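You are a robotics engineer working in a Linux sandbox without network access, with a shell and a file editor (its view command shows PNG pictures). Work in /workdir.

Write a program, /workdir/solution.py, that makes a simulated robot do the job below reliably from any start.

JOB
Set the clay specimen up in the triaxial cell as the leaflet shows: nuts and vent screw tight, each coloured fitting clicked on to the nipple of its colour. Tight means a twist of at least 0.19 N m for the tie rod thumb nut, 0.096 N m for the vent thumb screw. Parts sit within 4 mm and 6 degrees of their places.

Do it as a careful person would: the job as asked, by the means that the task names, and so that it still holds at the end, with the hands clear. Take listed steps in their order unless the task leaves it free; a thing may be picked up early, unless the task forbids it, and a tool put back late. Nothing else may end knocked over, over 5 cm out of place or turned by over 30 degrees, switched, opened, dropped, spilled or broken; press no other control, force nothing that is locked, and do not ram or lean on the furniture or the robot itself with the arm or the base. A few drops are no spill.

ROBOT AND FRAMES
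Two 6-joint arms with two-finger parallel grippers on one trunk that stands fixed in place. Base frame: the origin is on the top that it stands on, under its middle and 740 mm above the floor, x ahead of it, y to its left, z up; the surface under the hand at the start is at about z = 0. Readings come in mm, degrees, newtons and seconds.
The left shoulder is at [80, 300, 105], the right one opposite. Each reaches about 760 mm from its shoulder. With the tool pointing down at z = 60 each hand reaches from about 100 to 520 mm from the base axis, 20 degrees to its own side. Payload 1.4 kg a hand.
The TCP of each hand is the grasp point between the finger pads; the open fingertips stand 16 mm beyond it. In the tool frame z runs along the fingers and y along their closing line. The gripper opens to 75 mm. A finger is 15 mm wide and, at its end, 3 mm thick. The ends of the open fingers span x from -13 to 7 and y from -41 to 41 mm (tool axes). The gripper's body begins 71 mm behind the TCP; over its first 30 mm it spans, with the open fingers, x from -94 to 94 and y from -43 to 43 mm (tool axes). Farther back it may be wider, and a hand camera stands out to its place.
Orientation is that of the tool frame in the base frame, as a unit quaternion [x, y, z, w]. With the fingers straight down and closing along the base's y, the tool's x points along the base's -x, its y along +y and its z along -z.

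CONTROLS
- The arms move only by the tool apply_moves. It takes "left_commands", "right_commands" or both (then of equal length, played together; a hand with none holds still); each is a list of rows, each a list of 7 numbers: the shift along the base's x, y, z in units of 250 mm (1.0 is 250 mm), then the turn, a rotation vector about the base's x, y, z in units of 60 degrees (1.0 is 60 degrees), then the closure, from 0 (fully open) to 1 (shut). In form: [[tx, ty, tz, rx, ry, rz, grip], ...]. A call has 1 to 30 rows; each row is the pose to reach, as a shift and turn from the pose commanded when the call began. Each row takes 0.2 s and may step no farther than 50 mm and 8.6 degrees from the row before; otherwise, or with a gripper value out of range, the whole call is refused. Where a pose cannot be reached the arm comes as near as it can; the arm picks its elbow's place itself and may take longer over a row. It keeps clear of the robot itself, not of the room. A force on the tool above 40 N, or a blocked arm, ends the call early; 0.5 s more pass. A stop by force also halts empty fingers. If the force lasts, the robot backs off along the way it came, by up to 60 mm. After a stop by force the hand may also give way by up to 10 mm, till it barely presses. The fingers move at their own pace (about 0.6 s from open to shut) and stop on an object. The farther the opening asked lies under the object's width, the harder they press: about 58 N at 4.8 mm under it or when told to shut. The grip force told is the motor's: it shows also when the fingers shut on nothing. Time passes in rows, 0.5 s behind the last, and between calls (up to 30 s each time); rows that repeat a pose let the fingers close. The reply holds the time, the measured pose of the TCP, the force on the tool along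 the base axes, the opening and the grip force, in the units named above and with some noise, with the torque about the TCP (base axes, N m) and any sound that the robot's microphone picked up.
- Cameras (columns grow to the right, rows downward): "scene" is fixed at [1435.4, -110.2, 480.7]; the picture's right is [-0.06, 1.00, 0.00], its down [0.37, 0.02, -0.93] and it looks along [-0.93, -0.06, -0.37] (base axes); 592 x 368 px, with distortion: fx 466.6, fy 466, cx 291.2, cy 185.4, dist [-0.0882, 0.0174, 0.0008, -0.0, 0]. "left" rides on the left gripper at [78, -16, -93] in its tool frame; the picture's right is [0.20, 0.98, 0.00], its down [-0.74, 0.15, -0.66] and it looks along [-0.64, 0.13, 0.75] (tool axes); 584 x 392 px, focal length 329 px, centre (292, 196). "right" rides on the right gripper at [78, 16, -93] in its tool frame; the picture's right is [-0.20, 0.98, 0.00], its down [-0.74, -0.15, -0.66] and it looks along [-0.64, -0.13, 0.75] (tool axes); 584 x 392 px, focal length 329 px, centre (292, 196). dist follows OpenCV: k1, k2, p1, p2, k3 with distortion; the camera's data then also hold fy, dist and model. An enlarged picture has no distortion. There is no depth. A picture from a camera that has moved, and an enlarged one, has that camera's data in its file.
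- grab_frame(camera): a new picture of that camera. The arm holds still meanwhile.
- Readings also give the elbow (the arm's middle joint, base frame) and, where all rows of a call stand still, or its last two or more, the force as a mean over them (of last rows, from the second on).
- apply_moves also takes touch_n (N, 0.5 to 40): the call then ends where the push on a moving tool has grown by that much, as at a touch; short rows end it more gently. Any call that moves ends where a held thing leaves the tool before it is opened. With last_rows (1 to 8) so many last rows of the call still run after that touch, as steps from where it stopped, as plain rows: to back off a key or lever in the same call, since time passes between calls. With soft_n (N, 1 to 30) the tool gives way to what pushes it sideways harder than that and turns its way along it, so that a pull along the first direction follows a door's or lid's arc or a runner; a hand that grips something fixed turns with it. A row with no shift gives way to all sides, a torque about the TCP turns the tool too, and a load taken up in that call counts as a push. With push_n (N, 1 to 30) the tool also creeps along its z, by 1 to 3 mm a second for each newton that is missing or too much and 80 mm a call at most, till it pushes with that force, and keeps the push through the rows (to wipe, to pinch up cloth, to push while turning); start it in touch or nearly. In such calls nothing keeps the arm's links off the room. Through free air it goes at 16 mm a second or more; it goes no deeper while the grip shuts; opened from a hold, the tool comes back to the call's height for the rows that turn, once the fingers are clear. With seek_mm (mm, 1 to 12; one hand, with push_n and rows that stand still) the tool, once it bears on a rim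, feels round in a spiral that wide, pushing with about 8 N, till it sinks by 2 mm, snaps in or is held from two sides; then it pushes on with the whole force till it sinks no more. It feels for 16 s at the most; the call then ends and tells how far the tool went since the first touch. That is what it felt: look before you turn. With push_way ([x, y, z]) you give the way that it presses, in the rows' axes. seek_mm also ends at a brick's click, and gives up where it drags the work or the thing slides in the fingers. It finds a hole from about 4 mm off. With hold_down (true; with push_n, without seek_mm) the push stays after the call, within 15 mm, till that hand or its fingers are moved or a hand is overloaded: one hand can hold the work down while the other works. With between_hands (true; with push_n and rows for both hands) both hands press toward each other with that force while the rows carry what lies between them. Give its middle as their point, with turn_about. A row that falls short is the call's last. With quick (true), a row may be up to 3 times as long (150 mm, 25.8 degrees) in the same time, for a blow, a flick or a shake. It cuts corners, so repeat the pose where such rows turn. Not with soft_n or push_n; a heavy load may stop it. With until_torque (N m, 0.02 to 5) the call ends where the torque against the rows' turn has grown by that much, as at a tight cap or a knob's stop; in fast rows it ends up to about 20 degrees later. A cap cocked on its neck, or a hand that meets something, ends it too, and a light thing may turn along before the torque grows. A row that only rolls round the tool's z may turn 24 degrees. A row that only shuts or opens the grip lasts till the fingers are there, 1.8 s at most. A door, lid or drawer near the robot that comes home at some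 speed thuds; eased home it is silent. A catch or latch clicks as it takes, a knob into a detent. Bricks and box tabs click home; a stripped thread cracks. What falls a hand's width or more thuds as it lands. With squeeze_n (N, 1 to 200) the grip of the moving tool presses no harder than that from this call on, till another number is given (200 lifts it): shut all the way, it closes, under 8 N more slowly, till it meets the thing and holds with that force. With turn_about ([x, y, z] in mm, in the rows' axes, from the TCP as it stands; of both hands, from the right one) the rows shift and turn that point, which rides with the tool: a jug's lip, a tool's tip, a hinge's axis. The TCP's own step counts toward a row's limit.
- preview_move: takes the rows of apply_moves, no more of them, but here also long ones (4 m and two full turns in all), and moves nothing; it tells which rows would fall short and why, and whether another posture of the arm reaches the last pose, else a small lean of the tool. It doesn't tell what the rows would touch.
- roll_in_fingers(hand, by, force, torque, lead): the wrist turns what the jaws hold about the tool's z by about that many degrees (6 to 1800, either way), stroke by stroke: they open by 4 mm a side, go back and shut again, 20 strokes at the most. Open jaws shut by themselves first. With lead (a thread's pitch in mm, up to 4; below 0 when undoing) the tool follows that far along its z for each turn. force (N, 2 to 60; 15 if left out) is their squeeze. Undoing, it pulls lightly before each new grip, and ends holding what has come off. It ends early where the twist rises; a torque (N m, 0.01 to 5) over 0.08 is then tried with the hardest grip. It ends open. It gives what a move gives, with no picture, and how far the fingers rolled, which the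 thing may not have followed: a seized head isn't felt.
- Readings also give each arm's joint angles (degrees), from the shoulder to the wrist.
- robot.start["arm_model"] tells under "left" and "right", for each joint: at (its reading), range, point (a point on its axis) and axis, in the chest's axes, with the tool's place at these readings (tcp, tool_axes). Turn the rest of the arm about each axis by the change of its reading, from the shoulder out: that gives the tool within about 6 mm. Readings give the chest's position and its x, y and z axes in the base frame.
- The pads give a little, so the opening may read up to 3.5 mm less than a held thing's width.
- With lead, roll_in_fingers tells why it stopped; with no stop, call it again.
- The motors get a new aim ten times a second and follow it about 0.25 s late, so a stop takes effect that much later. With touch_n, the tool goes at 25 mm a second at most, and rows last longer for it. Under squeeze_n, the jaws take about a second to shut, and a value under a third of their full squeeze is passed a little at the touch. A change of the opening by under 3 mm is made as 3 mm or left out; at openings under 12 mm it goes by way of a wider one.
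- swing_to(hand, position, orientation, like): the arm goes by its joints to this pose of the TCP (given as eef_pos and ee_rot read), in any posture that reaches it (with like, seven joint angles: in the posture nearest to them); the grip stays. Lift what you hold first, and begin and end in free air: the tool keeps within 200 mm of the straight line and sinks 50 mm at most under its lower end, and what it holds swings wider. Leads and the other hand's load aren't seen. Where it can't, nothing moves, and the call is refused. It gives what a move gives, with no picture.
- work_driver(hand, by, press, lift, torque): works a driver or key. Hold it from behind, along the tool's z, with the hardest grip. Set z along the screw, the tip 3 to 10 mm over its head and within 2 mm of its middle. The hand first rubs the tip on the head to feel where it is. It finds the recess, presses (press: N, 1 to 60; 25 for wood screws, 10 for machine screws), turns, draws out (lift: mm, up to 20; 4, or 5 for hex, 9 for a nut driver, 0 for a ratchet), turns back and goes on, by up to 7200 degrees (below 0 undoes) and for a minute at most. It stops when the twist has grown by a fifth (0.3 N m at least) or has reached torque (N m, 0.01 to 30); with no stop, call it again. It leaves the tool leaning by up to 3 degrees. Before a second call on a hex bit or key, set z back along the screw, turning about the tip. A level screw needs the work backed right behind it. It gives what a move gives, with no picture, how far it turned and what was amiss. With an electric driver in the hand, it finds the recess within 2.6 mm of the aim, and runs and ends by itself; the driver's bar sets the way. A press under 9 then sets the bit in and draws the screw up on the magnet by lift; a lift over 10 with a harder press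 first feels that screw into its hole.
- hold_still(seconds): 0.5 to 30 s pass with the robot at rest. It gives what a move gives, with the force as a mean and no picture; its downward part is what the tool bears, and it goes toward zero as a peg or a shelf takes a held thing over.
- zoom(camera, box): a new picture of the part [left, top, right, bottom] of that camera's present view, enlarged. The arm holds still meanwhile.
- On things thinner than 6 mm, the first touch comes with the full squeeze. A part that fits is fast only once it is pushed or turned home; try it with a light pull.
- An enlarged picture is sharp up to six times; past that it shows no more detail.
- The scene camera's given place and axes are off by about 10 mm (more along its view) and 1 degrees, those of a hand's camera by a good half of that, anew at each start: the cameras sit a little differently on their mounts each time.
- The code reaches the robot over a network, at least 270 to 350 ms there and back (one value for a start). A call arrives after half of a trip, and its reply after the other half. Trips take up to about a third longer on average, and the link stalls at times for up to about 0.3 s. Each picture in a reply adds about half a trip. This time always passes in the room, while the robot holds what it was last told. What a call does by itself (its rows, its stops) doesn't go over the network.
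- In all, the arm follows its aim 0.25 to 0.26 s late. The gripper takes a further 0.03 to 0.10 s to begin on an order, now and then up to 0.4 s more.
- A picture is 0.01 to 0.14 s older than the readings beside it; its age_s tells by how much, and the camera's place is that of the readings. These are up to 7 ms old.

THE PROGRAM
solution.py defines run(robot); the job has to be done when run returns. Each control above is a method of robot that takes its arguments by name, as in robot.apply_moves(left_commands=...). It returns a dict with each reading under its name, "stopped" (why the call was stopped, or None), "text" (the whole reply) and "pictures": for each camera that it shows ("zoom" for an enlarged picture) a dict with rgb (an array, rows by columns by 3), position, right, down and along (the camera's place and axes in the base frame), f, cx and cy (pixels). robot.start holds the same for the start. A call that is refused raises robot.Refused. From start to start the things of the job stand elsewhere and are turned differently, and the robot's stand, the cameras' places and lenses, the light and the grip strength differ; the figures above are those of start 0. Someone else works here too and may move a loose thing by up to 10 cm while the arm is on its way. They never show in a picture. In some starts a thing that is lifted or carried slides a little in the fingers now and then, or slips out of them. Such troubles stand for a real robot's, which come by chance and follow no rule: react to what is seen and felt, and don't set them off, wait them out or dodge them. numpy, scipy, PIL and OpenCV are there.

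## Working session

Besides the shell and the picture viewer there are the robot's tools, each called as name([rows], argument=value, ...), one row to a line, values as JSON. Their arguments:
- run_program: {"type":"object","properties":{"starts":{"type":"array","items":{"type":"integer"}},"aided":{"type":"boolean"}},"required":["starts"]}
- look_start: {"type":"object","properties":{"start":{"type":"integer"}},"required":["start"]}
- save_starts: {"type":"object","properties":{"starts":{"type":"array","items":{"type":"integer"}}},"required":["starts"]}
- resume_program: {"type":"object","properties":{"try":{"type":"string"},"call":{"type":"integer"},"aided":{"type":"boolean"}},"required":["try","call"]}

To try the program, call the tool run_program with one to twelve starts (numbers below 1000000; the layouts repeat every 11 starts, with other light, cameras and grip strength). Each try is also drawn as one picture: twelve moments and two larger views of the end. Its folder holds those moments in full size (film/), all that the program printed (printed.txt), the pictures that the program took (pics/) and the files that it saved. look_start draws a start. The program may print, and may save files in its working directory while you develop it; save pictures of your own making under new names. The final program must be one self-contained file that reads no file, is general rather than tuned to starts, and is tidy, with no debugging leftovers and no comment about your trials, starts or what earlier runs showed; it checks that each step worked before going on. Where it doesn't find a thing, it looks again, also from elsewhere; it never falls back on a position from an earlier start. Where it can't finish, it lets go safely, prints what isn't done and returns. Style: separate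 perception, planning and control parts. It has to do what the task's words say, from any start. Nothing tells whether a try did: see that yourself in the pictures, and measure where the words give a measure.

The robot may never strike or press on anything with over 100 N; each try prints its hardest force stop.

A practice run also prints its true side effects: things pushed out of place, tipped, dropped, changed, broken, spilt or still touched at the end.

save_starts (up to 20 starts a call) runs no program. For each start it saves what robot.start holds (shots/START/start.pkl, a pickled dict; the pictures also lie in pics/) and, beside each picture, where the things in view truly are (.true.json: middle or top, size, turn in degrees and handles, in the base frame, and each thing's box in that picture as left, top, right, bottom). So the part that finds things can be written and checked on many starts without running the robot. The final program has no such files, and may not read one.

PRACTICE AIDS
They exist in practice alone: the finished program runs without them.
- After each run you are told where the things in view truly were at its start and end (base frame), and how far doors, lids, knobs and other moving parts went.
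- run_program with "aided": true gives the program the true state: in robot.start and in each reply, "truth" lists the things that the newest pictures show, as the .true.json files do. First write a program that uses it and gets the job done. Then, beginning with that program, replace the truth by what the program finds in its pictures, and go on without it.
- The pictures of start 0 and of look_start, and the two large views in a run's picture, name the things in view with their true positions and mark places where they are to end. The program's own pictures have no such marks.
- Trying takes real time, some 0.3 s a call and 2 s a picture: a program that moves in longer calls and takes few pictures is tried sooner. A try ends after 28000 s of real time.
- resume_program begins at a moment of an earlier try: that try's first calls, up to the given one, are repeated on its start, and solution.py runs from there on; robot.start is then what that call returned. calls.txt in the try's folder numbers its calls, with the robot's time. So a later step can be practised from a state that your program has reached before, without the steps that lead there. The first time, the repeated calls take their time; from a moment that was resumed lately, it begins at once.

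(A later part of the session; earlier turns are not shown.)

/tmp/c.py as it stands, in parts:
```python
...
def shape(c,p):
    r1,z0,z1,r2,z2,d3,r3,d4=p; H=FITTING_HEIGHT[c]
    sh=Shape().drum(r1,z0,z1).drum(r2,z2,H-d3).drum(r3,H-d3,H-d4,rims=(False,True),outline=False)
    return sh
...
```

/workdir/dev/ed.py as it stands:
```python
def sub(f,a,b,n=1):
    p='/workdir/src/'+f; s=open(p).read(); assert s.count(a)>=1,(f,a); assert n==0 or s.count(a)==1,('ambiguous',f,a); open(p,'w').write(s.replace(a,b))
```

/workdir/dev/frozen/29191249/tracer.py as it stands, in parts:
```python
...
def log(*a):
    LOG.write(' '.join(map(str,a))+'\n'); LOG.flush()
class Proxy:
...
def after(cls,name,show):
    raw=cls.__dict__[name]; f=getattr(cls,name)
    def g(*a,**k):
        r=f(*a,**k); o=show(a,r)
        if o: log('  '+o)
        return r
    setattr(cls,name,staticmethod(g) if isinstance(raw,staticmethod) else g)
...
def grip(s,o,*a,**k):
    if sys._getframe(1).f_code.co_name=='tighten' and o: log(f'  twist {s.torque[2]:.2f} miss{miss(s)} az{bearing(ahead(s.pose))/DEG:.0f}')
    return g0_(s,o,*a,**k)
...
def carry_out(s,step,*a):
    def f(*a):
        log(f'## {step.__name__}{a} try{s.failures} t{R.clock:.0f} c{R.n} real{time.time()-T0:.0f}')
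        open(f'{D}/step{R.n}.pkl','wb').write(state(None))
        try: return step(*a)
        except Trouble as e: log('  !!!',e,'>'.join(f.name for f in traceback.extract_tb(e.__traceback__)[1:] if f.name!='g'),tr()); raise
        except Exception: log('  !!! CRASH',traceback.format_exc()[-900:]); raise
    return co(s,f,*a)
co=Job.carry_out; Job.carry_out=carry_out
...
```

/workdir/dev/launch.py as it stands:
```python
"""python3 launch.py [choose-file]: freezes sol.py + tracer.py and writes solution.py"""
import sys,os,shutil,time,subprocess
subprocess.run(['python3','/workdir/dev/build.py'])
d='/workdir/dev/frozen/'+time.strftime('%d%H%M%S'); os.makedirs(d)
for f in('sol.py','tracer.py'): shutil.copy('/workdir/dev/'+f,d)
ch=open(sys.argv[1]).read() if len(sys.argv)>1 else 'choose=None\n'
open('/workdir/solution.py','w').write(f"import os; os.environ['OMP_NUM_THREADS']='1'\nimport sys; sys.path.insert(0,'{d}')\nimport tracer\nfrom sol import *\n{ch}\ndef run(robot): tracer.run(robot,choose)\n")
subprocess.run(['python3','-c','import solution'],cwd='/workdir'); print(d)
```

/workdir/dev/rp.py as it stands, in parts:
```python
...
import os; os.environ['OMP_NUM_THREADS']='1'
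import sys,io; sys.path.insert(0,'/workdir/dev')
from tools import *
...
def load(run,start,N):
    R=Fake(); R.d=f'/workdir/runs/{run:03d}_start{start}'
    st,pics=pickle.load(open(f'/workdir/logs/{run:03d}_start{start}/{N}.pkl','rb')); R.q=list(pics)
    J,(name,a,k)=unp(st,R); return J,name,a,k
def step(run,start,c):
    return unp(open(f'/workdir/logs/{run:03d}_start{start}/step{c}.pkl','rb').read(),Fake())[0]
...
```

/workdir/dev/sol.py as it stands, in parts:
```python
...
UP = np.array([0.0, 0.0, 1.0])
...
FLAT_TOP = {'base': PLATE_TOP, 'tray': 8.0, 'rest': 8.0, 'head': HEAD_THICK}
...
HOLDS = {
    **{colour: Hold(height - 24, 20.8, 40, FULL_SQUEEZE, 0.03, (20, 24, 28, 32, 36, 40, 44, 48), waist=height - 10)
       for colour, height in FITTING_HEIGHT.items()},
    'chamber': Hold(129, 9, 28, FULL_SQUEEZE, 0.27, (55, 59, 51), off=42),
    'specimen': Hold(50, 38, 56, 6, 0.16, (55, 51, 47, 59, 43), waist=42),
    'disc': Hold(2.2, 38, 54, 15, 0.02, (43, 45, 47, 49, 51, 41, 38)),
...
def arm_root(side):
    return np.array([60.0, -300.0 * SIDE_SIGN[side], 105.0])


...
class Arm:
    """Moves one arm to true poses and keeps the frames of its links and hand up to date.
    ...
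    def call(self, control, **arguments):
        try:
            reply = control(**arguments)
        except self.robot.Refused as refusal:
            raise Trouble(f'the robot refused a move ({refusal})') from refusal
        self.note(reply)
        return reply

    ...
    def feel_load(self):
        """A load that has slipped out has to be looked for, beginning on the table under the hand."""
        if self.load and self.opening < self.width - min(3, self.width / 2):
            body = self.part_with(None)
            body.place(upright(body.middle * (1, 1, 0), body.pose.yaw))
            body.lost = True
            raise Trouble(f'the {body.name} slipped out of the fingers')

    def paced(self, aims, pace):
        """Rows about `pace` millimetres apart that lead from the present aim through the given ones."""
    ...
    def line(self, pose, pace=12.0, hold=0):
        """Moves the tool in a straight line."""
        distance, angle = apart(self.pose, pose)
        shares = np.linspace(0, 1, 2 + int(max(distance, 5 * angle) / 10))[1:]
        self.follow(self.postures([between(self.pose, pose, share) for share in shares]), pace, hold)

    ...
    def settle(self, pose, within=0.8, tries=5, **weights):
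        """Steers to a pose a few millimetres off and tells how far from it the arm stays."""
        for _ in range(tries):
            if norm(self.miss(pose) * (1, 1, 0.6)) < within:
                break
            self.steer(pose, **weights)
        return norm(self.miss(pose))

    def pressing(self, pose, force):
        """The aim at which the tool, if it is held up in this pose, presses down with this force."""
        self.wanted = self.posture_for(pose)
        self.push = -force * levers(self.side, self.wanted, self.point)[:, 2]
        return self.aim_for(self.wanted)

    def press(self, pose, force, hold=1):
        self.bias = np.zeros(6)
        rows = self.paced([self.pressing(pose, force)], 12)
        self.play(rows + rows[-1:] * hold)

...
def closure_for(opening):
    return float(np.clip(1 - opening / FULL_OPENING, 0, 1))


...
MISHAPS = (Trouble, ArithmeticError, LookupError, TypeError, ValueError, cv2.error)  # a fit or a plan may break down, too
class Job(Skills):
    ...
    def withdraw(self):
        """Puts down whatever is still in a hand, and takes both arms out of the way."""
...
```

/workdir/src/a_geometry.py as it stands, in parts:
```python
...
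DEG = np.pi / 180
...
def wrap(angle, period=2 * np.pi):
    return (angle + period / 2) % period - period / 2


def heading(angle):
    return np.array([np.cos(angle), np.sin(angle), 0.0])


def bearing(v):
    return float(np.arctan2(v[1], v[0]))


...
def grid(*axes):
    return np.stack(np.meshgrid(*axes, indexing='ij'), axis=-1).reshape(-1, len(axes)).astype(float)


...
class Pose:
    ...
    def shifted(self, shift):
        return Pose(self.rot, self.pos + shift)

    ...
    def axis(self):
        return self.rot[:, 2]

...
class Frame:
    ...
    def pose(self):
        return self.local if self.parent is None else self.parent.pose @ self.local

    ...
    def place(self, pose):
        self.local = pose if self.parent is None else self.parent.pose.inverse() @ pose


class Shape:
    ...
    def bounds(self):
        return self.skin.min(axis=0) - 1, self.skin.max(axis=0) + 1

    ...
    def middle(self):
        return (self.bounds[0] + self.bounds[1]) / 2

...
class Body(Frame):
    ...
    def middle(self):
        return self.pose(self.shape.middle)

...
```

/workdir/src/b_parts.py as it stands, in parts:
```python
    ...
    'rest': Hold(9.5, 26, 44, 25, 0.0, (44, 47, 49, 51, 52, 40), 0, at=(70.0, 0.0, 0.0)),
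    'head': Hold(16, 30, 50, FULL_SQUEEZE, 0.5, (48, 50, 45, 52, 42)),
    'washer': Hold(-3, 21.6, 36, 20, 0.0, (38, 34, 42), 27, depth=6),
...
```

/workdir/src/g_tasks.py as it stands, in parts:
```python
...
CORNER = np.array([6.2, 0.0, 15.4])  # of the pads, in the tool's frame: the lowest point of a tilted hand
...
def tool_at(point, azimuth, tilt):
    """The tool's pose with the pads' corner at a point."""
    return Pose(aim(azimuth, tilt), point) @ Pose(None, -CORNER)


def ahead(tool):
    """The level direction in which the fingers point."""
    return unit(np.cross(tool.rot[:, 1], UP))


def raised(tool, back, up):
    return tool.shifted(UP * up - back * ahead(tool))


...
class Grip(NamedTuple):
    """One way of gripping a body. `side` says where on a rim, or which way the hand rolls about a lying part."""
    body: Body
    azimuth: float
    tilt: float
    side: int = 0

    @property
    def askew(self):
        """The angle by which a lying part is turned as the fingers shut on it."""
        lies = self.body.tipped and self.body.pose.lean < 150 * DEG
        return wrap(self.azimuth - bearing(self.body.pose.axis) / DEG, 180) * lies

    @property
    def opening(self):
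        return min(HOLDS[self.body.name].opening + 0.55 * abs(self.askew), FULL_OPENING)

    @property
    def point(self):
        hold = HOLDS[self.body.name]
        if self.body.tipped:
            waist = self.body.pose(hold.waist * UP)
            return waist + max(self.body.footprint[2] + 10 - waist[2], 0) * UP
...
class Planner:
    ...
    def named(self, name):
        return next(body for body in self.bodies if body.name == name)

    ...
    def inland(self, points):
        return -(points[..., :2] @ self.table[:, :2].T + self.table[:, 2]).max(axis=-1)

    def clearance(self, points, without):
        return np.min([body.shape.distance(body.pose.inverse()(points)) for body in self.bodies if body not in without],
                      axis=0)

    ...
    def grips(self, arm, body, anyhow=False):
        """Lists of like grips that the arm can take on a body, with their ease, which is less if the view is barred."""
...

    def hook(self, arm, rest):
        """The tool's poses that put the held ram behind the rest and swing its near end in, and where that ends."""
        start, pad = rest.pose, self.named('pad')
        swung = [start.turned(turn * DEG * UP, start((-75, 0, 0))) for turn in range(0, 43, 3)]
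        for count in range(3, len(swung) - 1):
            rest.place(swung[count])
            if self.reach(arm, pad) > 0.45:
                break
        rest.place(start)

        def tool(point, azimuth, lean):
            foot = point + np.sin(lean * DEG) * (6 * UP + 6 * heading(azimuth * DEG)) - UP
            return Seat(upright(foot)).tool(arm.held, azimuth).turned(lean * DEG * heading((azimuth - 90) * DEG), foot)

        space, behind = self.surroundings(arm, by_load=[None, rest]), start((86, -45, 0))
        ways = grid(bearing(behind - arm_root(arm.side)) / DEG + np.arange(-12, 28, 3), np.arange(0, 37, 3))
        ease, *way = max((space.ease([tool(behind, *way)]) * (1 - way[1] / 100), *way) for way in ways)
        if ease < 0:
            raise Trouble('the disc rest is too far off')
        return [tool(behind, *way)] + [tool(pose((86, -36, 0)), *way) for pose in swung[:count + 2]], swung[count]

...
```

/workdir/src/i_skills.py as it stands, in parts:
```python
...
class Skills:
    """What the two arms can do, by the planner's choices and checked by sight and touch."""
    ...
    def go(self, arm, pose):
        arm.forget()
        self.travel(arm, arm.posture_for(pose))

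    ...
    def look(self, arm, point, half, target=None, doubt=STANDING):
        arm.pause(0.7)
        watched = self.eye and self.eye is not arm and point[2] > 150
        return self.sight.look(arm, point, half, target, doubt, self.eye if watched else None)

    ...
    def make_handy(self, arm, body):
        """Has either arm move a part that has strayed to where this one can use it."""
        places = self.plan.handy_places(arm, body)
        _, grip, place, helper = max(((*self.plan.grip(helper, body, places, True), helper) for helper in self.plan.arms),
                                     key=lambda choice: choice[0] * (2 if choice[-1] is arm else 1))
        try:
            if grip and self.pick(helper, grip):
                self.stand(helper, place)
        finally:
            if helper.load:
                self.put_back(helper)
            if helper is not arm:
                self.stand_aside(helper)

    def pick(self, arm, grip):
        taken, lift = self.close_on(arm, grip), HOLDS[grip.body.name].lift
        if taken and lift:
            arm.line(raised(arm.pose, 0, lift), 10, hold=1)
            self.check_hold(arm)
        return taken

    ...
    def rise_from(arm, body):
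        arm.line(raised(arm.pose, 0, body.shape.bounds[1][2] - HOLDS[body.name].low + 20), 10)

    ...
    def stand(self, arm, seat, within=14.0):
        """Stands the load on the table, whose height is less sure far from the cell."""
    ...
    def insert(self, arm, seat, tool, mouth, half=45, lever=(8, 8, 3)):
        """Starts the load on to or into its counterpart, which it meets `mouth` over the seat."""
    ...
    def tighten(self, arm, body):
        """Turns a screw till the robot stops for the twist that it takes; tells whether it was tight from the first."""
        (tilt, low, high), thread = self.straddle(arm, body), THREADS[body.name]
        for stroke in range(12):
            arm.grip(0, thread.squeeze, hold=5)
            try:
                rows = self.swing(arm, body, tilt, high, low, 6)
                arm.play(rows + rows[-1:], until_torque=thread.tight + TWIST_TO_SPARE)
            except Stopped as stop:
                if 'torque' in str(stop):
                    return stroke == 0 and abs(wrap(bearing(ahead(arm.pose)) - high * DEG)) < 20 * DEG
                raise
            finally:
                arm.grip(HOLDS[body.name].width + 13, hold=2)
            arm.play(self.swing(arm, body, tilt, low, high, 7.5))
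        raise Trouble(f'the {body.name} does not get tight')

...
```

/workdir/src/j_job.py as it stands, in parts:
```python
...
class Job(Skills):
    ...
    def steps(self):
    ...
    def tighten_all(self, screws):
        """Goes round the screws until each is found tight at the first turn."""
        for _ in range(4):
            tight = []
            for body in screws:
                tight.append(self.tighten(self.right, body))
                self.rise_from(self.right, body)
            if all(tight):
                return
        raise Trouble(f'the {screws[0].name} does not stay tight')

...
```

```bash
cd /workdir; cat > dev/e1.py <<'E'
import sys; sys.path.insert(0,'/workdir/dev')
from ed import sub
sub('g_tasks.py','''    def hook(self, arm, rest):''','''    def drag(self, arm, body):
        """The tool's poses with which shut fingertips on a squat part draw it to where it is easier to grip."""
        start, root, best = body.pose, arm_root(arm.side), (0.0, None)
        skin, space = start(body.shape.skin), self.space(arm, 0, by_hand=[None, body])
        top = np.r_[body.middle[:2], FLAT_TOP.get(body.name, skin[:, 2].max())]
        room, shares = min(self.clearance(skin, [body]).min(), 8) - 0.5, np.linspace(0, 1, 9)
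        for turn, far in grid(range(0, 360, 30), (40, 75)):
            way = heading(bearing(root - top) + turn * DEG)
            swept = np.vstack([skin + share * far * way for share in shares[1::2]])
            if self.clearance(swept, [body]).min() < room or self.inland(top + far * way) < min(self.inland(top), 10):
                continue
            body.place(start.shifted(far * way))
            gain = sum(ease for ease, _ in next(self.grips(arm, body, True))[:1]) * (1 - far / 300)
            body.place(start)
            touch = top + max(body.shape.bounds[1][0] - 20, 0) * way
            for azimuth, tilt in grid(bearing(top - root) / DEG + np.arange(-60, 61, 20), (47, 35, 20)):
                if gain > best[0]:
                    path = [tool_at(touch + share * far * way, azimuth, tilt) for share in shares]
                    ease = space.ease([raised(path[0], 12, 36), *path[::4]])
                    best = max(best, (gain * min(3 * ease, 1), path), key=lambda choice: choice[0])
        return best[1]

    def hook(self, arm, rest):''')
sub('i_skills.py','''        try:
            if grip and self.pick(helper, grip):
                self.stand(helper, place)
''','''        try:
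            if not grip and body.squat and body.parent is None:
                helper = arm
                self.drag(arm, body)
            elif grip and self.pick(helper, grip):
                self.stand(helper, place)
''')
sub('i_skills.py','''    def pick(self, arm, grip):''','''    def drag(self, arm, body):
        """Presses the shut fingertips on a part that cannot be gripped where it is, and draws it away."""
        path, force = self.plan.drag(arm, body), 4 + 22 * HOLDS[body.name].weight
        if path:
            arm.grip(0)
            self.go(arm, raised(path[0], 12, 36))
            self.look(arm, path[0](CORNER), 70)
            arm.line(raised(path[0], 0, 6), 8)
            arm.settle(raised(path[0], 0, 4))
            with suppress(Stopped):
                arm.press(path[0], force)
                arm.play(arm.paced([arm.pressing(pose, force) for pose in path], 5))
                arm.press(path[-1], 0)
            body.place(body.pose.shifted(path[-1].pos - path[0].pos))
            arm.line(raised(arm.pose, 12, 36), 10)

    def pick(self, arm, grip):''')
sub('a_geometry.py','''    @property
    def footprint(self):''','''    @property
    def squat(self):
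        """Whether it lies on a flat face and is too low to topple."""
        radius, _, height = self.shape.bounds[1]
        return height < 1.3 * radius and abs(self.pose.axis[2]) > 0.9

    @property
    def footprint(self):''')
sub('i_skills.py','''tells whether it was tight from the first."""''','''gives the angle turned till then."""''')
sub('i_skills.py','''                    return stroke == 0 and abs(wrap(bearing(ahead(arm.pose)) - high * DEG)) < 20 * DEG''','''                    return stroke * (high - low) + abs(wrap(bearing(ahead(arm.pose)) / DEG - high, 360))''')
sub('j_job.py','''        for _ in range(4):
            tight = []
            for body in screws:
                tight.append(self.tighten(self.right, body))
                self.rise_from(self.right, body)
            if all(tight):
                return''','''        for give in (0, 26, 34, 42, 50):
            turns = []
            for body in screws:
                turns.append(self.tighten(self.right, body))
                self.rise_from(self.right, body)
            if max(turns) < give:
                return''')
sub('j_job.py','''"""Goes round the screws until each is found tight at the first turn."""''','''"""Goes round the screws until each is tight within the few degrees by which the hand gives."""''')
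E
python3 dev/e1.py; cat >> dev/tracer.py <<'E'
after(Planner,'drag',lambda a,r:'DRAG '+(f'{r[0].pos}->{r[-1].pos}' if r else 'NONE'))
after(Skills,'make_handy',lambda a,r:'HANDY')
# recovery test: the fingers are opened early in some carries
CH=np.random.default_rng(START); DROP={'armed':False,'row':None,'p':0.0,'n':{}}
pk_=Skills.pick
def pick(s,arm,grip):
    r=pk_(s,arm,grip); b=grip.body; n=DROP['n'].get(id(b),0)
    DROP['armed']=r and b.name!='rest' and n<1 and CH.random()<DROP['p']
    if DROP['armed']: DROP['n'][id(b)]=n+1
    return r
Skills.pick=pick
pl_=Arm.play
def play(s,aims,closures=None,**k):
    if DROP['armed'] and s.load and sys._getframe(2).f_code.co_name=='travel':
        DROP['armed']=False; n=min(int(CH.integers(3,10)),len(aims)); w=s.width; s.width=0
        pl_(s,aims[:n],[s.closure]*max(n-3,0)+[closure_for(w+14)]*min(3,n))
        s.wanted=s.posture; pl_(s,[s.aim]*3); s.grip(0); s.width=w
        log(f'  DROPPED {s.load.name} from {s.load.pose.pos}'); s.feel_load(); return
    return pl_(s,aims,closures,**k)
Arm.play=play
def resume(robot,run_,start,call,first,last=None,snap=None):
    global LOG,R,T0,J
    os.makedirs(D,exist_ok=True); LOG=open(D+'/log.txt','w'); R=Proxy(robot); T0=time.time()
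    class U(pickle.Unpickler):
        def persistent_load(s,i):
            if i[0]=='robot': return R
            if i[0]=='img': return np.zeros(i[1],np.uint8)
            return getattr(sol,i[0])[i[1]]
    J=U(open(f'/workdir/logs/{run_:03d}_start{start}/step{call}.pkl','rb')).load()[0]
    st=J.steps(); nm=[x[0] for x in st]
    try:
        for x in st[nm.index(first):nm.index(last or first)+1]: J.carry_out(*x[1:])
    except Exception: log(traceback.format_exc()); print('crash')
    log(f'## end t{R.clock:.0f} c{R.n} real{time.time()-T0:.0f} cpu{time.process_time():.0f}')
E
python3 dev/build.py; cat > dev/t1.py <<'E'
from rp import *
import time
J=step(68,384,702); arm=J.right; P=J.plan; head=P.named('head')
t=time.time(); p=P.drag(arm,head); print(p and (p[0].pos,p[-1].pos,p[0].axis),head.pose.pos,time.time()-t)
E
cd dev; timeout 300 python3 t1.py
```

```text
(array([ 631.78, -408.78,   28.04]), array([ 558.16, -394.46,   28.04]), array([ 0.63, -0.38, -0.68])) [ 687.68 -422.11   -0.  ] 0.330707311630249
```

```bash
cd /workdir; cat > dev/ch3.py <<'E'
choose=None
tracer.run=lambda robot,c: tracer.resume(robot,68,384,702,'the head')
E
python3 dev/launch.py dev/ch3.py
```

```text
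/workdir/dev/frozen/29202120
```

resume_program(try="runs/068_start384", call=702)

```text
start 384: the program ran to its end; ended at 1729 s after 602 calls; force stops 0; side effects: none; picture: runs/069_start384/film.png
truly, at the start (base frame, mm): triaxial cell base middle [409.0, -94.0, 99.0], turned 145.0 degrees; porous disc middle [815.0, -264.0, 20.0], turned 128.0 degrees; porous disc middle [772.0, -209.0, 20.0], turned 128.0 degrees; triaxial specimen middle [648.0, -73.0, 38.0], turned 166.0 degrees; loading pad middle [729.0, -154.0, 24.0], turned 128.0 degrees; cell chamber middle [545.0, -268.0, 71.0], turned 119.0 degrees; cell head middle [668.0, -375.0, 18.0], turned 141.0 degrees; loading ram middle [123.0, 129.0, 53.0], turned 121.0 degrees; tie rod thumb nut middle [217.0, -26.0, 16.0], turned 121.0 degrees; tie rod thumb nut middle [186.0, 25.0, 16.0], turned 121.0 degrees; tie rod thumb nut middle [155.0, 76.0, 16.0], turned 121.0 degrees; vent thumb screw middle [183.0, 166.0, 35.0], turned 121.0 degrees; cell line coupler middle [400.0, 222.0, 17.0], turned 120.0 degrees; back line coupler middle [493.0, 89.0, 17.0], turned 119.0 degrees; pore pressure sensor middle [453.0, 174.0, 25.0], turned 161.0 degrees; leaflet middle [466.0, -519.0, 133.0], turned 124.0 degrees
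truly, at the end (base frame, mm): triaxial cell base middle [409.0, -94.0, 99.0], turned 145.0 degrees; porous disc middle [393.0, -117.0, 126.0], turned 160.0 degrees; porous disc middle [393.0, -117.0, 42.0], turned 159.0 degrees; triaxial specimen middle [393.0, -117.0, 84.0], turned 124.0 degrees; loading pad middle [394.0, -118.0, 138.0], turned 164.0 degrees; cell chamber middle [392.0, -117.0, 93.0], turned 139.0 degrees; cell head middle [692.0, -423.0, 18.0], turned 142.0 degrees; loading ram middle [123.0, 129.0, 53.0], turned 120.0 degrees; tie rod thumb nut middle [217.0, -27.0, 16.0], turned 121.0 degrees; tie rod thumb nut middle [186.0, 25.0, 16.0], turned 121.0 degrees; tie rod thumb nut middle [155.0, 76.0, 16.0], turned 121.0 degrees; vent thumb screw middle [183.0, 165.0, 35.0], turned 121.0 degrees; cell line coupler middle [494.0, -64.0, 44.0], turned 88.0 degrees; back line coupler middle [452.0, -34.0, 44.0], turned 102.0 degrees; pore pressure sensor middle [409.0, -3.0, 52.0], turned 137.0 degrees; disc rest middle [734.0, -213.0, 8.0], turned 136.0 degrees
crash
```

```bash
cd /workdir; grep -v 'search#\|at l' logs/069_start384/log.txt | cut -c1-200 | head -30; tail -5 logs/069_start384/log.txt
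```

```text
## set_head() try0 t0 c0 real0
  at r[ 527.2 -327.4  126.5] miss[ 1.   2.2 -1. ] c2 w75.1 
  DRAG [ 631.9 -408.7   28. ]->[ 558.3 -394.4   28. ]
  shut 0.0 miss[0.9 1.6 0.5] F40.6
  at r[ 619.1 -400.5   62.8] miss[-2.6  2.1 -1.3] c18 w0.0 
  look#2 c21 True [0.94] 0s hand[-3.1 -3.8  3.1][-0.2 -0.3  0.9]
  settle 0.8 -0.3,1.6,-1.5 0.7,0.4,0.1
  call25 t1009 stopped in row 13 (right hand): the arm was blocked (hand on something outside)
  HANDY
  at r[ 533.4 -324.4   90.2] miss[ 1.6 -2.6  0.4] c30 w75.1 
  DRAG [ 643.1 -385.3   28. ]->[ 586.5 -336.1   28. ]
  shut 0.0 miss[ 0.9 -1.1  0. ] F36.1
  at r[ 632.8 -377.7   62.9] miss[-0.   1.4 -1.2] c46 w0.0 
  look#4 c49 True [0.93] 0s hand[-3.7 -3.8  2.8][-0.2 -0.3  0.8]
  settle 0.9 ,0.6 0.4,-0.2,-1.3 0.4,-0.2,-1.1 -0.8,-0.8,-1.2 0.1,-0.8,0.4
  call56 t1050 stopped in row 13 (right hand): the arm was blocked (hand on something outside)
  HANDY
  at r[ 527.6 -317.7   88.1] miss[ 2.2  0.5 -1.8] c61 w75.1 
  DRAG [ 631.5 -408.9   28. ]->[ 557.9 -394.5   28. ]
  shut 0.0 miss[-1.7  1.1 -1.4] F37.0
  at r[ 621.1 -400.7   61.4] miss[-0.2  2.  -2.7] c77 w0.0 
  look#6 c80 True [0.96] 0s hand[-3.3 -3.9  3.1][-0.1 -0.3  0.8]
  settle 0.4 -0.5,1.7,-0.3 0.4,1.0,-0.9 0.4,0.8,-0.7 0.3,-0.1,-0.3
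  call86 t1094 stopped in row 13 (right hand): the arm was blocked (hand on something outside)
  HANDY
  !!! the head could not be gripped set_head>install>put_head>park>fetch 
## set_head() try1 t1097 c88 real130
  at r[ 592.7 -404.6   66.2] miss[-1.3  0.8 -1.1] c92 w50.0 
  look#7 c95 False [0.15] 2s hand[0. 0. 0.][0. 0. 0.] head[0. 0. 0.]0
  close_on head az-6 t42 False
  File "/workdir/dev/frozen/29202120/sol.py", line 2445, in fetch
    raise Trouble(f'the {body.name} could not be gripped')
sol.Trouble: the head could not be gripped

## end t1729 c602 real727 cpu127
```

```bash
cd /workdir; cat > dev/ch3.py <<'E'
choose=None
def drag(s,arm,body):
    path=s.plan.drag(arm,body); log=tracer.log
    arm.grip(0); s.go(arm,raised(path[0],12,36)); s.look(arm,path[0](CORNER),70)
    arm.line(raised(path[0],0,6),8); arm.settle(raised(path[0],0,4)); arm.press(path[0],2)
    d=(path[-1].pos-path[0].pos)/250
    for rows in ([[0]*6+[1]]*12,[[*(d*k/20),0,0,0,1] for k in range(1,21)]):
        r=arm.call(arm.robot.apply_moves,right_commands=rows,push_n=10,push_way=[0,0,-1])
        log(r['right_eef_pos'],r['right_ft_force'],r['right_joint angles'],r['stopped'])
    raise KeyboardInterrupt
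Skills.drag=drag
def go(robot,c):
    try: tracer.resume(robot,68,384,702,'the head')
    except KeyboardInterrupt: pass
tracer.run=go
E
python3 dev/launch.py dev/ch3.py
```

```text
/workdir/dev/frozen/29204744
```

resume_program(try="runs/068_start384", call=702)

```text
start 384: the program ran to its end; ended at 1018 s after 30 calls; force stops 0; side effects: none; picture: runs/070_start384/film.png
truly, at the start (base frame, mm): triaxial cell base middle [409.0, -94.0, 99.0], turned 145.0 degrees; porous disc middle [815.0, -264.0, 20.0], turned 128.0 degrees; porous disc middle [772.0, -209.0, 20.0], turned 128.0 degrees; triaxial specimen middle [648.0, -73.0, 38.0], turned 166.0 degrees; loading pad middle [729.0, -154.0, 24.0], turned 128.0 degrees; cell chamber middle [545.0, -268.0, 71.0], turned 119.0 degrees; cell head middle [668.0, -375.0, 18.0], turned 141.0 degrees; loading ram middle [123.0, 129.0, 53.0], turned 121.0 degrees; tie rod thumb nut middle [217.0, -26.0, 16.0], turned 121.0 degrees; tie rod thumb nut middle [186.0, 25.0, 16.0], turned 121.0 degrees; tie rod thumb nut middle [155.0, 76.0, 16.0], turned 121.0 degrees; vent thumb screw middle [183.0, 166.0, 35.0], turned 121.0 degrees; cell line coupler middle [400.0, 222.0, 17.0], turned 120.0 degrees; back line coupler middle [493.0, 89.0, 17.0], turned 119.0 degrees; pore pressure sensor middle [453.0, 174.0, 25.0], turned 161.0 degrees; leaflet middle [466.0, -519.0, 133.0], turned 124.0 degrees
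truly, at the end (base frame, mm): triaxial cell base middle [409.0, -94.0, 99.0], turned 145.0 degrees; porous disc middle [393.0, -117.0, 126.0], turned 160.0 degrees; porous disc middle [393.0, -117.0, 42.0], turned 159.0 degrees; triaxial specimen middle [393.0, -117.0, 84.0], turned 124.0 degrees; loading pad middle [394.0, -118.0, 138.0], turned 164.0 degrees; cell chamber middle [392.0, -117.0, 93.0], turned 139.0 degrees; cell head middle [692.0, -423.0, 18.0], turned 142.0 degrees; loading ram middle [123.0, 129.0, 53.0], turned 120.0 degrees; tie rod thumb nut middle [217.0, -27.0, 16.0], turned 121.0 degrees; tie rod thumb nut middle [186.0, 25.0, 16.0], turned 121.0 degrees; tie rod thumb nut middle [155.0, 76.0, 16.0], turned 121.0 degrees; vent thumb screw middle [183.0, 165.0, 35.0], turned 121.0 degrees; cell line coupler middle [494.0, -64.0, 44.0], turned 88.0 degrees; back line coupler middle [452.0, -34.0, 44.0], turned 102.0 degrees; pore pressure sensor middle [409.0, -3.0, 52.0], turned 137.0 degrees; leaflet middle [466.0, -519.0, 133.0], turned 124.0 degrees
```

```bash
cd /workdir; tail -8 logs/070_start384/log.txt | cut -c1-300
```

```text
  shut 0.0 miss[1.  1.8 0.7] F40.6
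  at r[ 618.5 -401.4   62.5] miss[-3.2  1.3 -1.6] c18 w0.0 
  look#2 c21 True [0.95] 0s hand[-3.3 -3.2  3. ][-0.2 -0.3  1. ]
  settle 1.3 -0.3 0.9,1.1,-0.3 -0.0,-0.7,-1.2 0.1,-0.7,-1.5 0.1,-0.7,-1.1
  press 2 miss[-1.  -0.5  1.4] F[ 0.8 -0.5  1.3] tilt47/47 
[662.9, -412.9, 9.7] [0.4, -0.6, 5.3] [-7.5, 53.1, 0.0, 63.0, 19.8, 106.0, 16.5] None
  call30 t1018 stopped in row 20 (right hand): the arm was blocked (hand on something outside)
[631.8, -412.5, 17.1] [0.4, 0.2, -0.8] [-7.7, 39.9, 0.0, 92.3, -7.2, 106.9, 19.3] stopped in row 20 (right hand): the arm was blocked (hand on something outside); the commanded pose is now the measured one
```

```bash
cd /workdir; python3 - <<'E'
import re
def cut(f,a,b):
    s=open('src/'+f).read(); i=s.index(a); j=s.index(b,i+5); open('src/'+f,'w').write(s[:i]+s[j:])
cut('g_tasks.py','    def drag(self','    def hook(self')
cut('i_skills.py','    def drag(self','    def pick(self')
cut('a_geometry.py','    @property\n    def squat','    @property\n    def footprint')
import sys; sys.path.insert(0,'dev')
from ed import sub
sub('i_skills.py','''            if not grip and body.squat and body.parent is None:
                helper = arm
                self.drag(arm, body)
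            elif grip and''','''            if grip and''')
sub('b_parts.py',"(48, 50, 45, 52, 42))","(48, 50, 45, 52, 42, 54))")
s=open('dev/tracer.py').read(); s=re.sub(r"after\(Planner,'drag'.*\n","",s); open('dev/tracer.py','w').write(s)
E
cat > dev/ch4.py <<'E'
def choose(job,steps,start):
    tracer.DROP['p']=0.55
    return [s for s in steps if not any(w in s[0] for w in('running','tightening'))]
E
python3 dev/launch.py dev/ch4.py; sed -n '/^class Search/,$p' src/d_fit.py
```

```text
/workdir/dev/frozen/29204931
class Search:
    """Looks far and wide for a body that rests at a given lean, with what rides on it.

    Colours say where it may be; the edges decide between the likeliest places.
    """

    def __init__(self, views, family, others, lean=0):
        self.views, self.family, self.others, self.body = views, family, others, family[0]
        self.rest, self.turns = resting(self.body.shape, lean), bool(self.body.shape.blocks) or 0 < lean < 180
        self.patches, self.chance = {}, np.random.default_rng(0)
        for member in family:
            for colour, points in member.shape.patches:
                self.patches.setdefault(colour, []).extend((self.rest @ self.body.pose.inverse() @ member.pose)(points))

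    @staticmethod
    def spots(points, places, yaws):
        cos, sin, (x, y, z) = np.cos(yaws)[:, None], np.sin(yaws)[:, None], np.transpose(points)
        return np.stack([cos * x - sin * y, sin * x + cos * y, 0 * cos + z], axis=-1) + places[:, None, :3]

    def colours(self, view, places):
        """How well (0 to 1) all the colours fit at each place (x, y, z, yaw)."""
        rates = np.ones(len(places))
        for colour, points in self.patches.items():
            points = self.spots(points, places, places[:, 3])
            likeness = view.likeness(colour, points)
            likely = likeness > 0.15
            behind = 1.5 * points[likely] - 0.5 * view.frame.pose.pos
            alike = [other for other in self.others if colour in dict(other.shape.patches)]
            likeness[likely] *= view.sees(points[likely], self.others) * (0.4 + 0.6 * view.sees(behind, alike))
            rates *= (0.03 + likeness.mean(axis=1)) ** (1 / len(self.patches))
        return rates

    def outline(self, view, places, slack):
        """How well a round body's edges fit at each place, give or take `slack` millimetres."""
        ways, shape, rates = view.frame.pose.pos - places[:, :3], self.body.shape, np.zeros(len(places))
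        far, high = np.median(np.hypot(ways[:, 0], ways[:, 1])), np.median(ways[:, 2])
        facing = np.arctan2(ways[:, 1], ways[:, 0])
        yaws = places[:, 3] if self.turns else facing
        sides = np.rint(wrap(facing - yaws) / (20 * DEG)) * 20 * DEG
        for side in np.unique(sides):
            eye, these = self.rest.inverse()(far * heading(side) + high * UP), sides == side
            points, tangents, _ = shape.edge_points(eye, norm(eye), shape.extent / 5)
            shown = ~shape.hides(eye, points, -0.25)
            pixels, ahead = (view.project(self.spots(self.rest(local[shown]), places[these], yaws[these]))
                             for local in (points, points + 0.1 * tangents))
            rates[these] = view.on_edges(pixels, ahead, slack * view.focal / norm(eye) / 2).mean(axis=1)
        return rates

    def rate(self, places, slack=0.0):
        """How well the body fits at each place, in the view where it fits best."""
        rates = np.array([np.concatenate([self.colours(view, places[first:first + 5000])
                                          for first in range(0, len(places), 5000)]) for view in self.views])
        for view, rate in zip(self.views * (slack > 0 and self.body.name not in CARRIED and self.body.name != 'head'), rates):
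            likely = rate >= 0.4 * rate.max()
            rate[~likely] = 0
            rate[likely] *= 0.05 + self.outline(view, places[likely], slack).clip(0)
        return rates.max(axis=0)

    def grounded(self, places):
        """The places with the height of the table, or of the highest flat top there."""
        places[:, 2] = 0
        for other in self.others:
            if other.name in FLAT_TOP and not self.body.shape.blocks:
                top = other.pose.pos[2] + FLAT_TOP[other.name]
                over = other.shape.distance(other.pose.inverse()(places[:, :3] * (1, 1, 0) + (top - 1) * UP)) < 0
                places[over, 2] = places[over, 2].clip(top)
        return places

    def candidates(self, low, high, count):
        size, lever = 15.0 if self.body.shape.turns else 5.0, 0.7 * self.body.shape.extent
        tries = int(np.clip(np.prod(np.subtract(high, low)) / size ** 2 * (12 if self.turns else 1.5), 3000, 50000))
        places = self.chance.uniform((*low, 0, 0), (*high, 0, 2 * np.pi * self.turns), (tries, 4))
        for share, kept in ((1, 20), (1, 12), (0.6, 6), (0.3, 3), (0.15, 1)):
            rates = self.rate(self.grounded(places), size * share + 1)
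            places, best = places[np.argsort(-rates)[:3000]], []
            while len(places) and len(best) < kept * count:
                best.append(places[0])
                away = np.c_[places[:, :2] - places[0, :2], wrap(places[:, 3] - places[0, 3]) * lever]
                places = places[np.linalg.norm(away, axis=1) > 8 + 1.5 * size]
            noise = self.chance.normal(size=(60 * len(best), 4)) * (size, size, 0, size / lever * self.turns)
            places = np.vstack([best, np.resize(best, noise.shape) + share * noise])
        return np.array(best)

    def merit(self, fit):
        pose = self.body.pose
        if any(other.shape.gap((other.pose.inverse() @ pose)(self.body.shape.skin), 0) < -7 for other in self.others
               if self.body.shape.opaque or other.shape.blocks):
            return 0.0
        place, (share, count) = pose @ self.rest.inverse(), fit.support()
        enough = 0.35 * self.body.shape.extent * min(view.scale(self.body.middle) for view in self.views)
        return share * min(1, count / enough) * np.sqrt(self.rate(np.array([[*place.pos, place.yaw]]))[0])

    def verify(self, place, rise, reach=None):
        body, turns = self.body, self.turns
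        reach = reach or max(10, body.shape.extent / 12)
        body.place(upright(place[:3], place[3]) @ self.rest)
        fit = Fit([(view, self.family) for view in self.views],
                  {body: level_spread(body, (50, 50, rise), 5 * turns)}, self.others)
        fit.scan(body, level_spread(body, (reach, reach, 0), 3 * turns), 800)
        merit = self.merit(fit.refine((8, 6, 4, 3, 2) if rise > 2 else (5, 3, 2)))
        return merit, self.body.local

    def run(self, low, high, rise=0.0, hints=()):
        """Puts the body in the best place between two corners or in a hinted pose, and gives its merit (0 to 1).

        `rise` is how far from the table the cameras' errors may make it seem.
        """
        found = [(0.0, self.body.local)] + [self.verify((*hint.pos, hint.yaw), 0.5, 2) for hint in hints]
        for count in (6, 12, 16):
            places = self.candidates(low, high, count)
            rates = self.rate(places, 3)
            found += [self.verify(place, rise) for place in places[rates >= 0.5 * rates.max()]]
            merit, self.body.local = max(found, key=lambda pair: pair[0])
            if merit > SURE:
                break
        if self.body.name == 'head':
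            turn_to_holes(self.body, range(360), self.views, self.others)
        return merit


def turn_to_holes(head, turns, views, screens):
    """Turns the head by the angle that puts its holes on the darkest spots of its face, and gives that angle."""
    poses = [head.pose.turned(turn * DEG * UP, head.pose.pos) for turn in turns]
    holes = np.array([pose(np.c_[[*RODS, VENT_HOLE], np.full(4, HEAD_THICK + 0.1)]) for pose in poses]).reshape(-1, 3)
    darkness = 0.0
    for view in views:
        inner, outer = (np.log(view.sample(view.project(holes[:, None] + ring(radius, 0))).sum(axis=2) + 24)
                        for radius in (1.2, 8))
        seen = view.shows(holes, 3) & view.sees(holes, [head, *screens])
        darkness += np.where(seen, (np.percentile(outer, 30, axis=1) - inner.mean(axis=1)).clip(0, 0.7), 0.06)
    best = darkness.reshape(-1, 4).sum(axis=1).argmax()
    head.place(poses[best])
    return turns[best]
```

```bash
cd /workdir; cat > dev/ch4.py <<'E'
def choose(job,steps,start):
    tracer.DROP['p']=0.5; co=job.carry_out; S={'skip':()}
    def carry_out(step,*a):
        if step.__name__ in S['skip']: return
        try: co(step,*a)
        except MISHAPS as e:
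            tracer.log('  !!! GAVE UP',step.__name__,a); job.withdraw(); n=step.__name__
            for b in job.sight.bodies:
                if b.lost or b.tipped: b.name='x'+b.name if b.name in('nut','washer') else b.name; b.lost=False
            if n in('pile','pile_disc','park_specimen','park_pad'): S['skip']=('pile','pile_disc')
            if n in('set_head','set_chamber','park'): raise
    job.carry_out=carry_out
    return [s for s in steps if not any(w in s[0] for w in('running','tightening'))]
E
python3 dev/launch.py dev/ch4.py
```

```text
/workdir/dev/frozen/29204942
```

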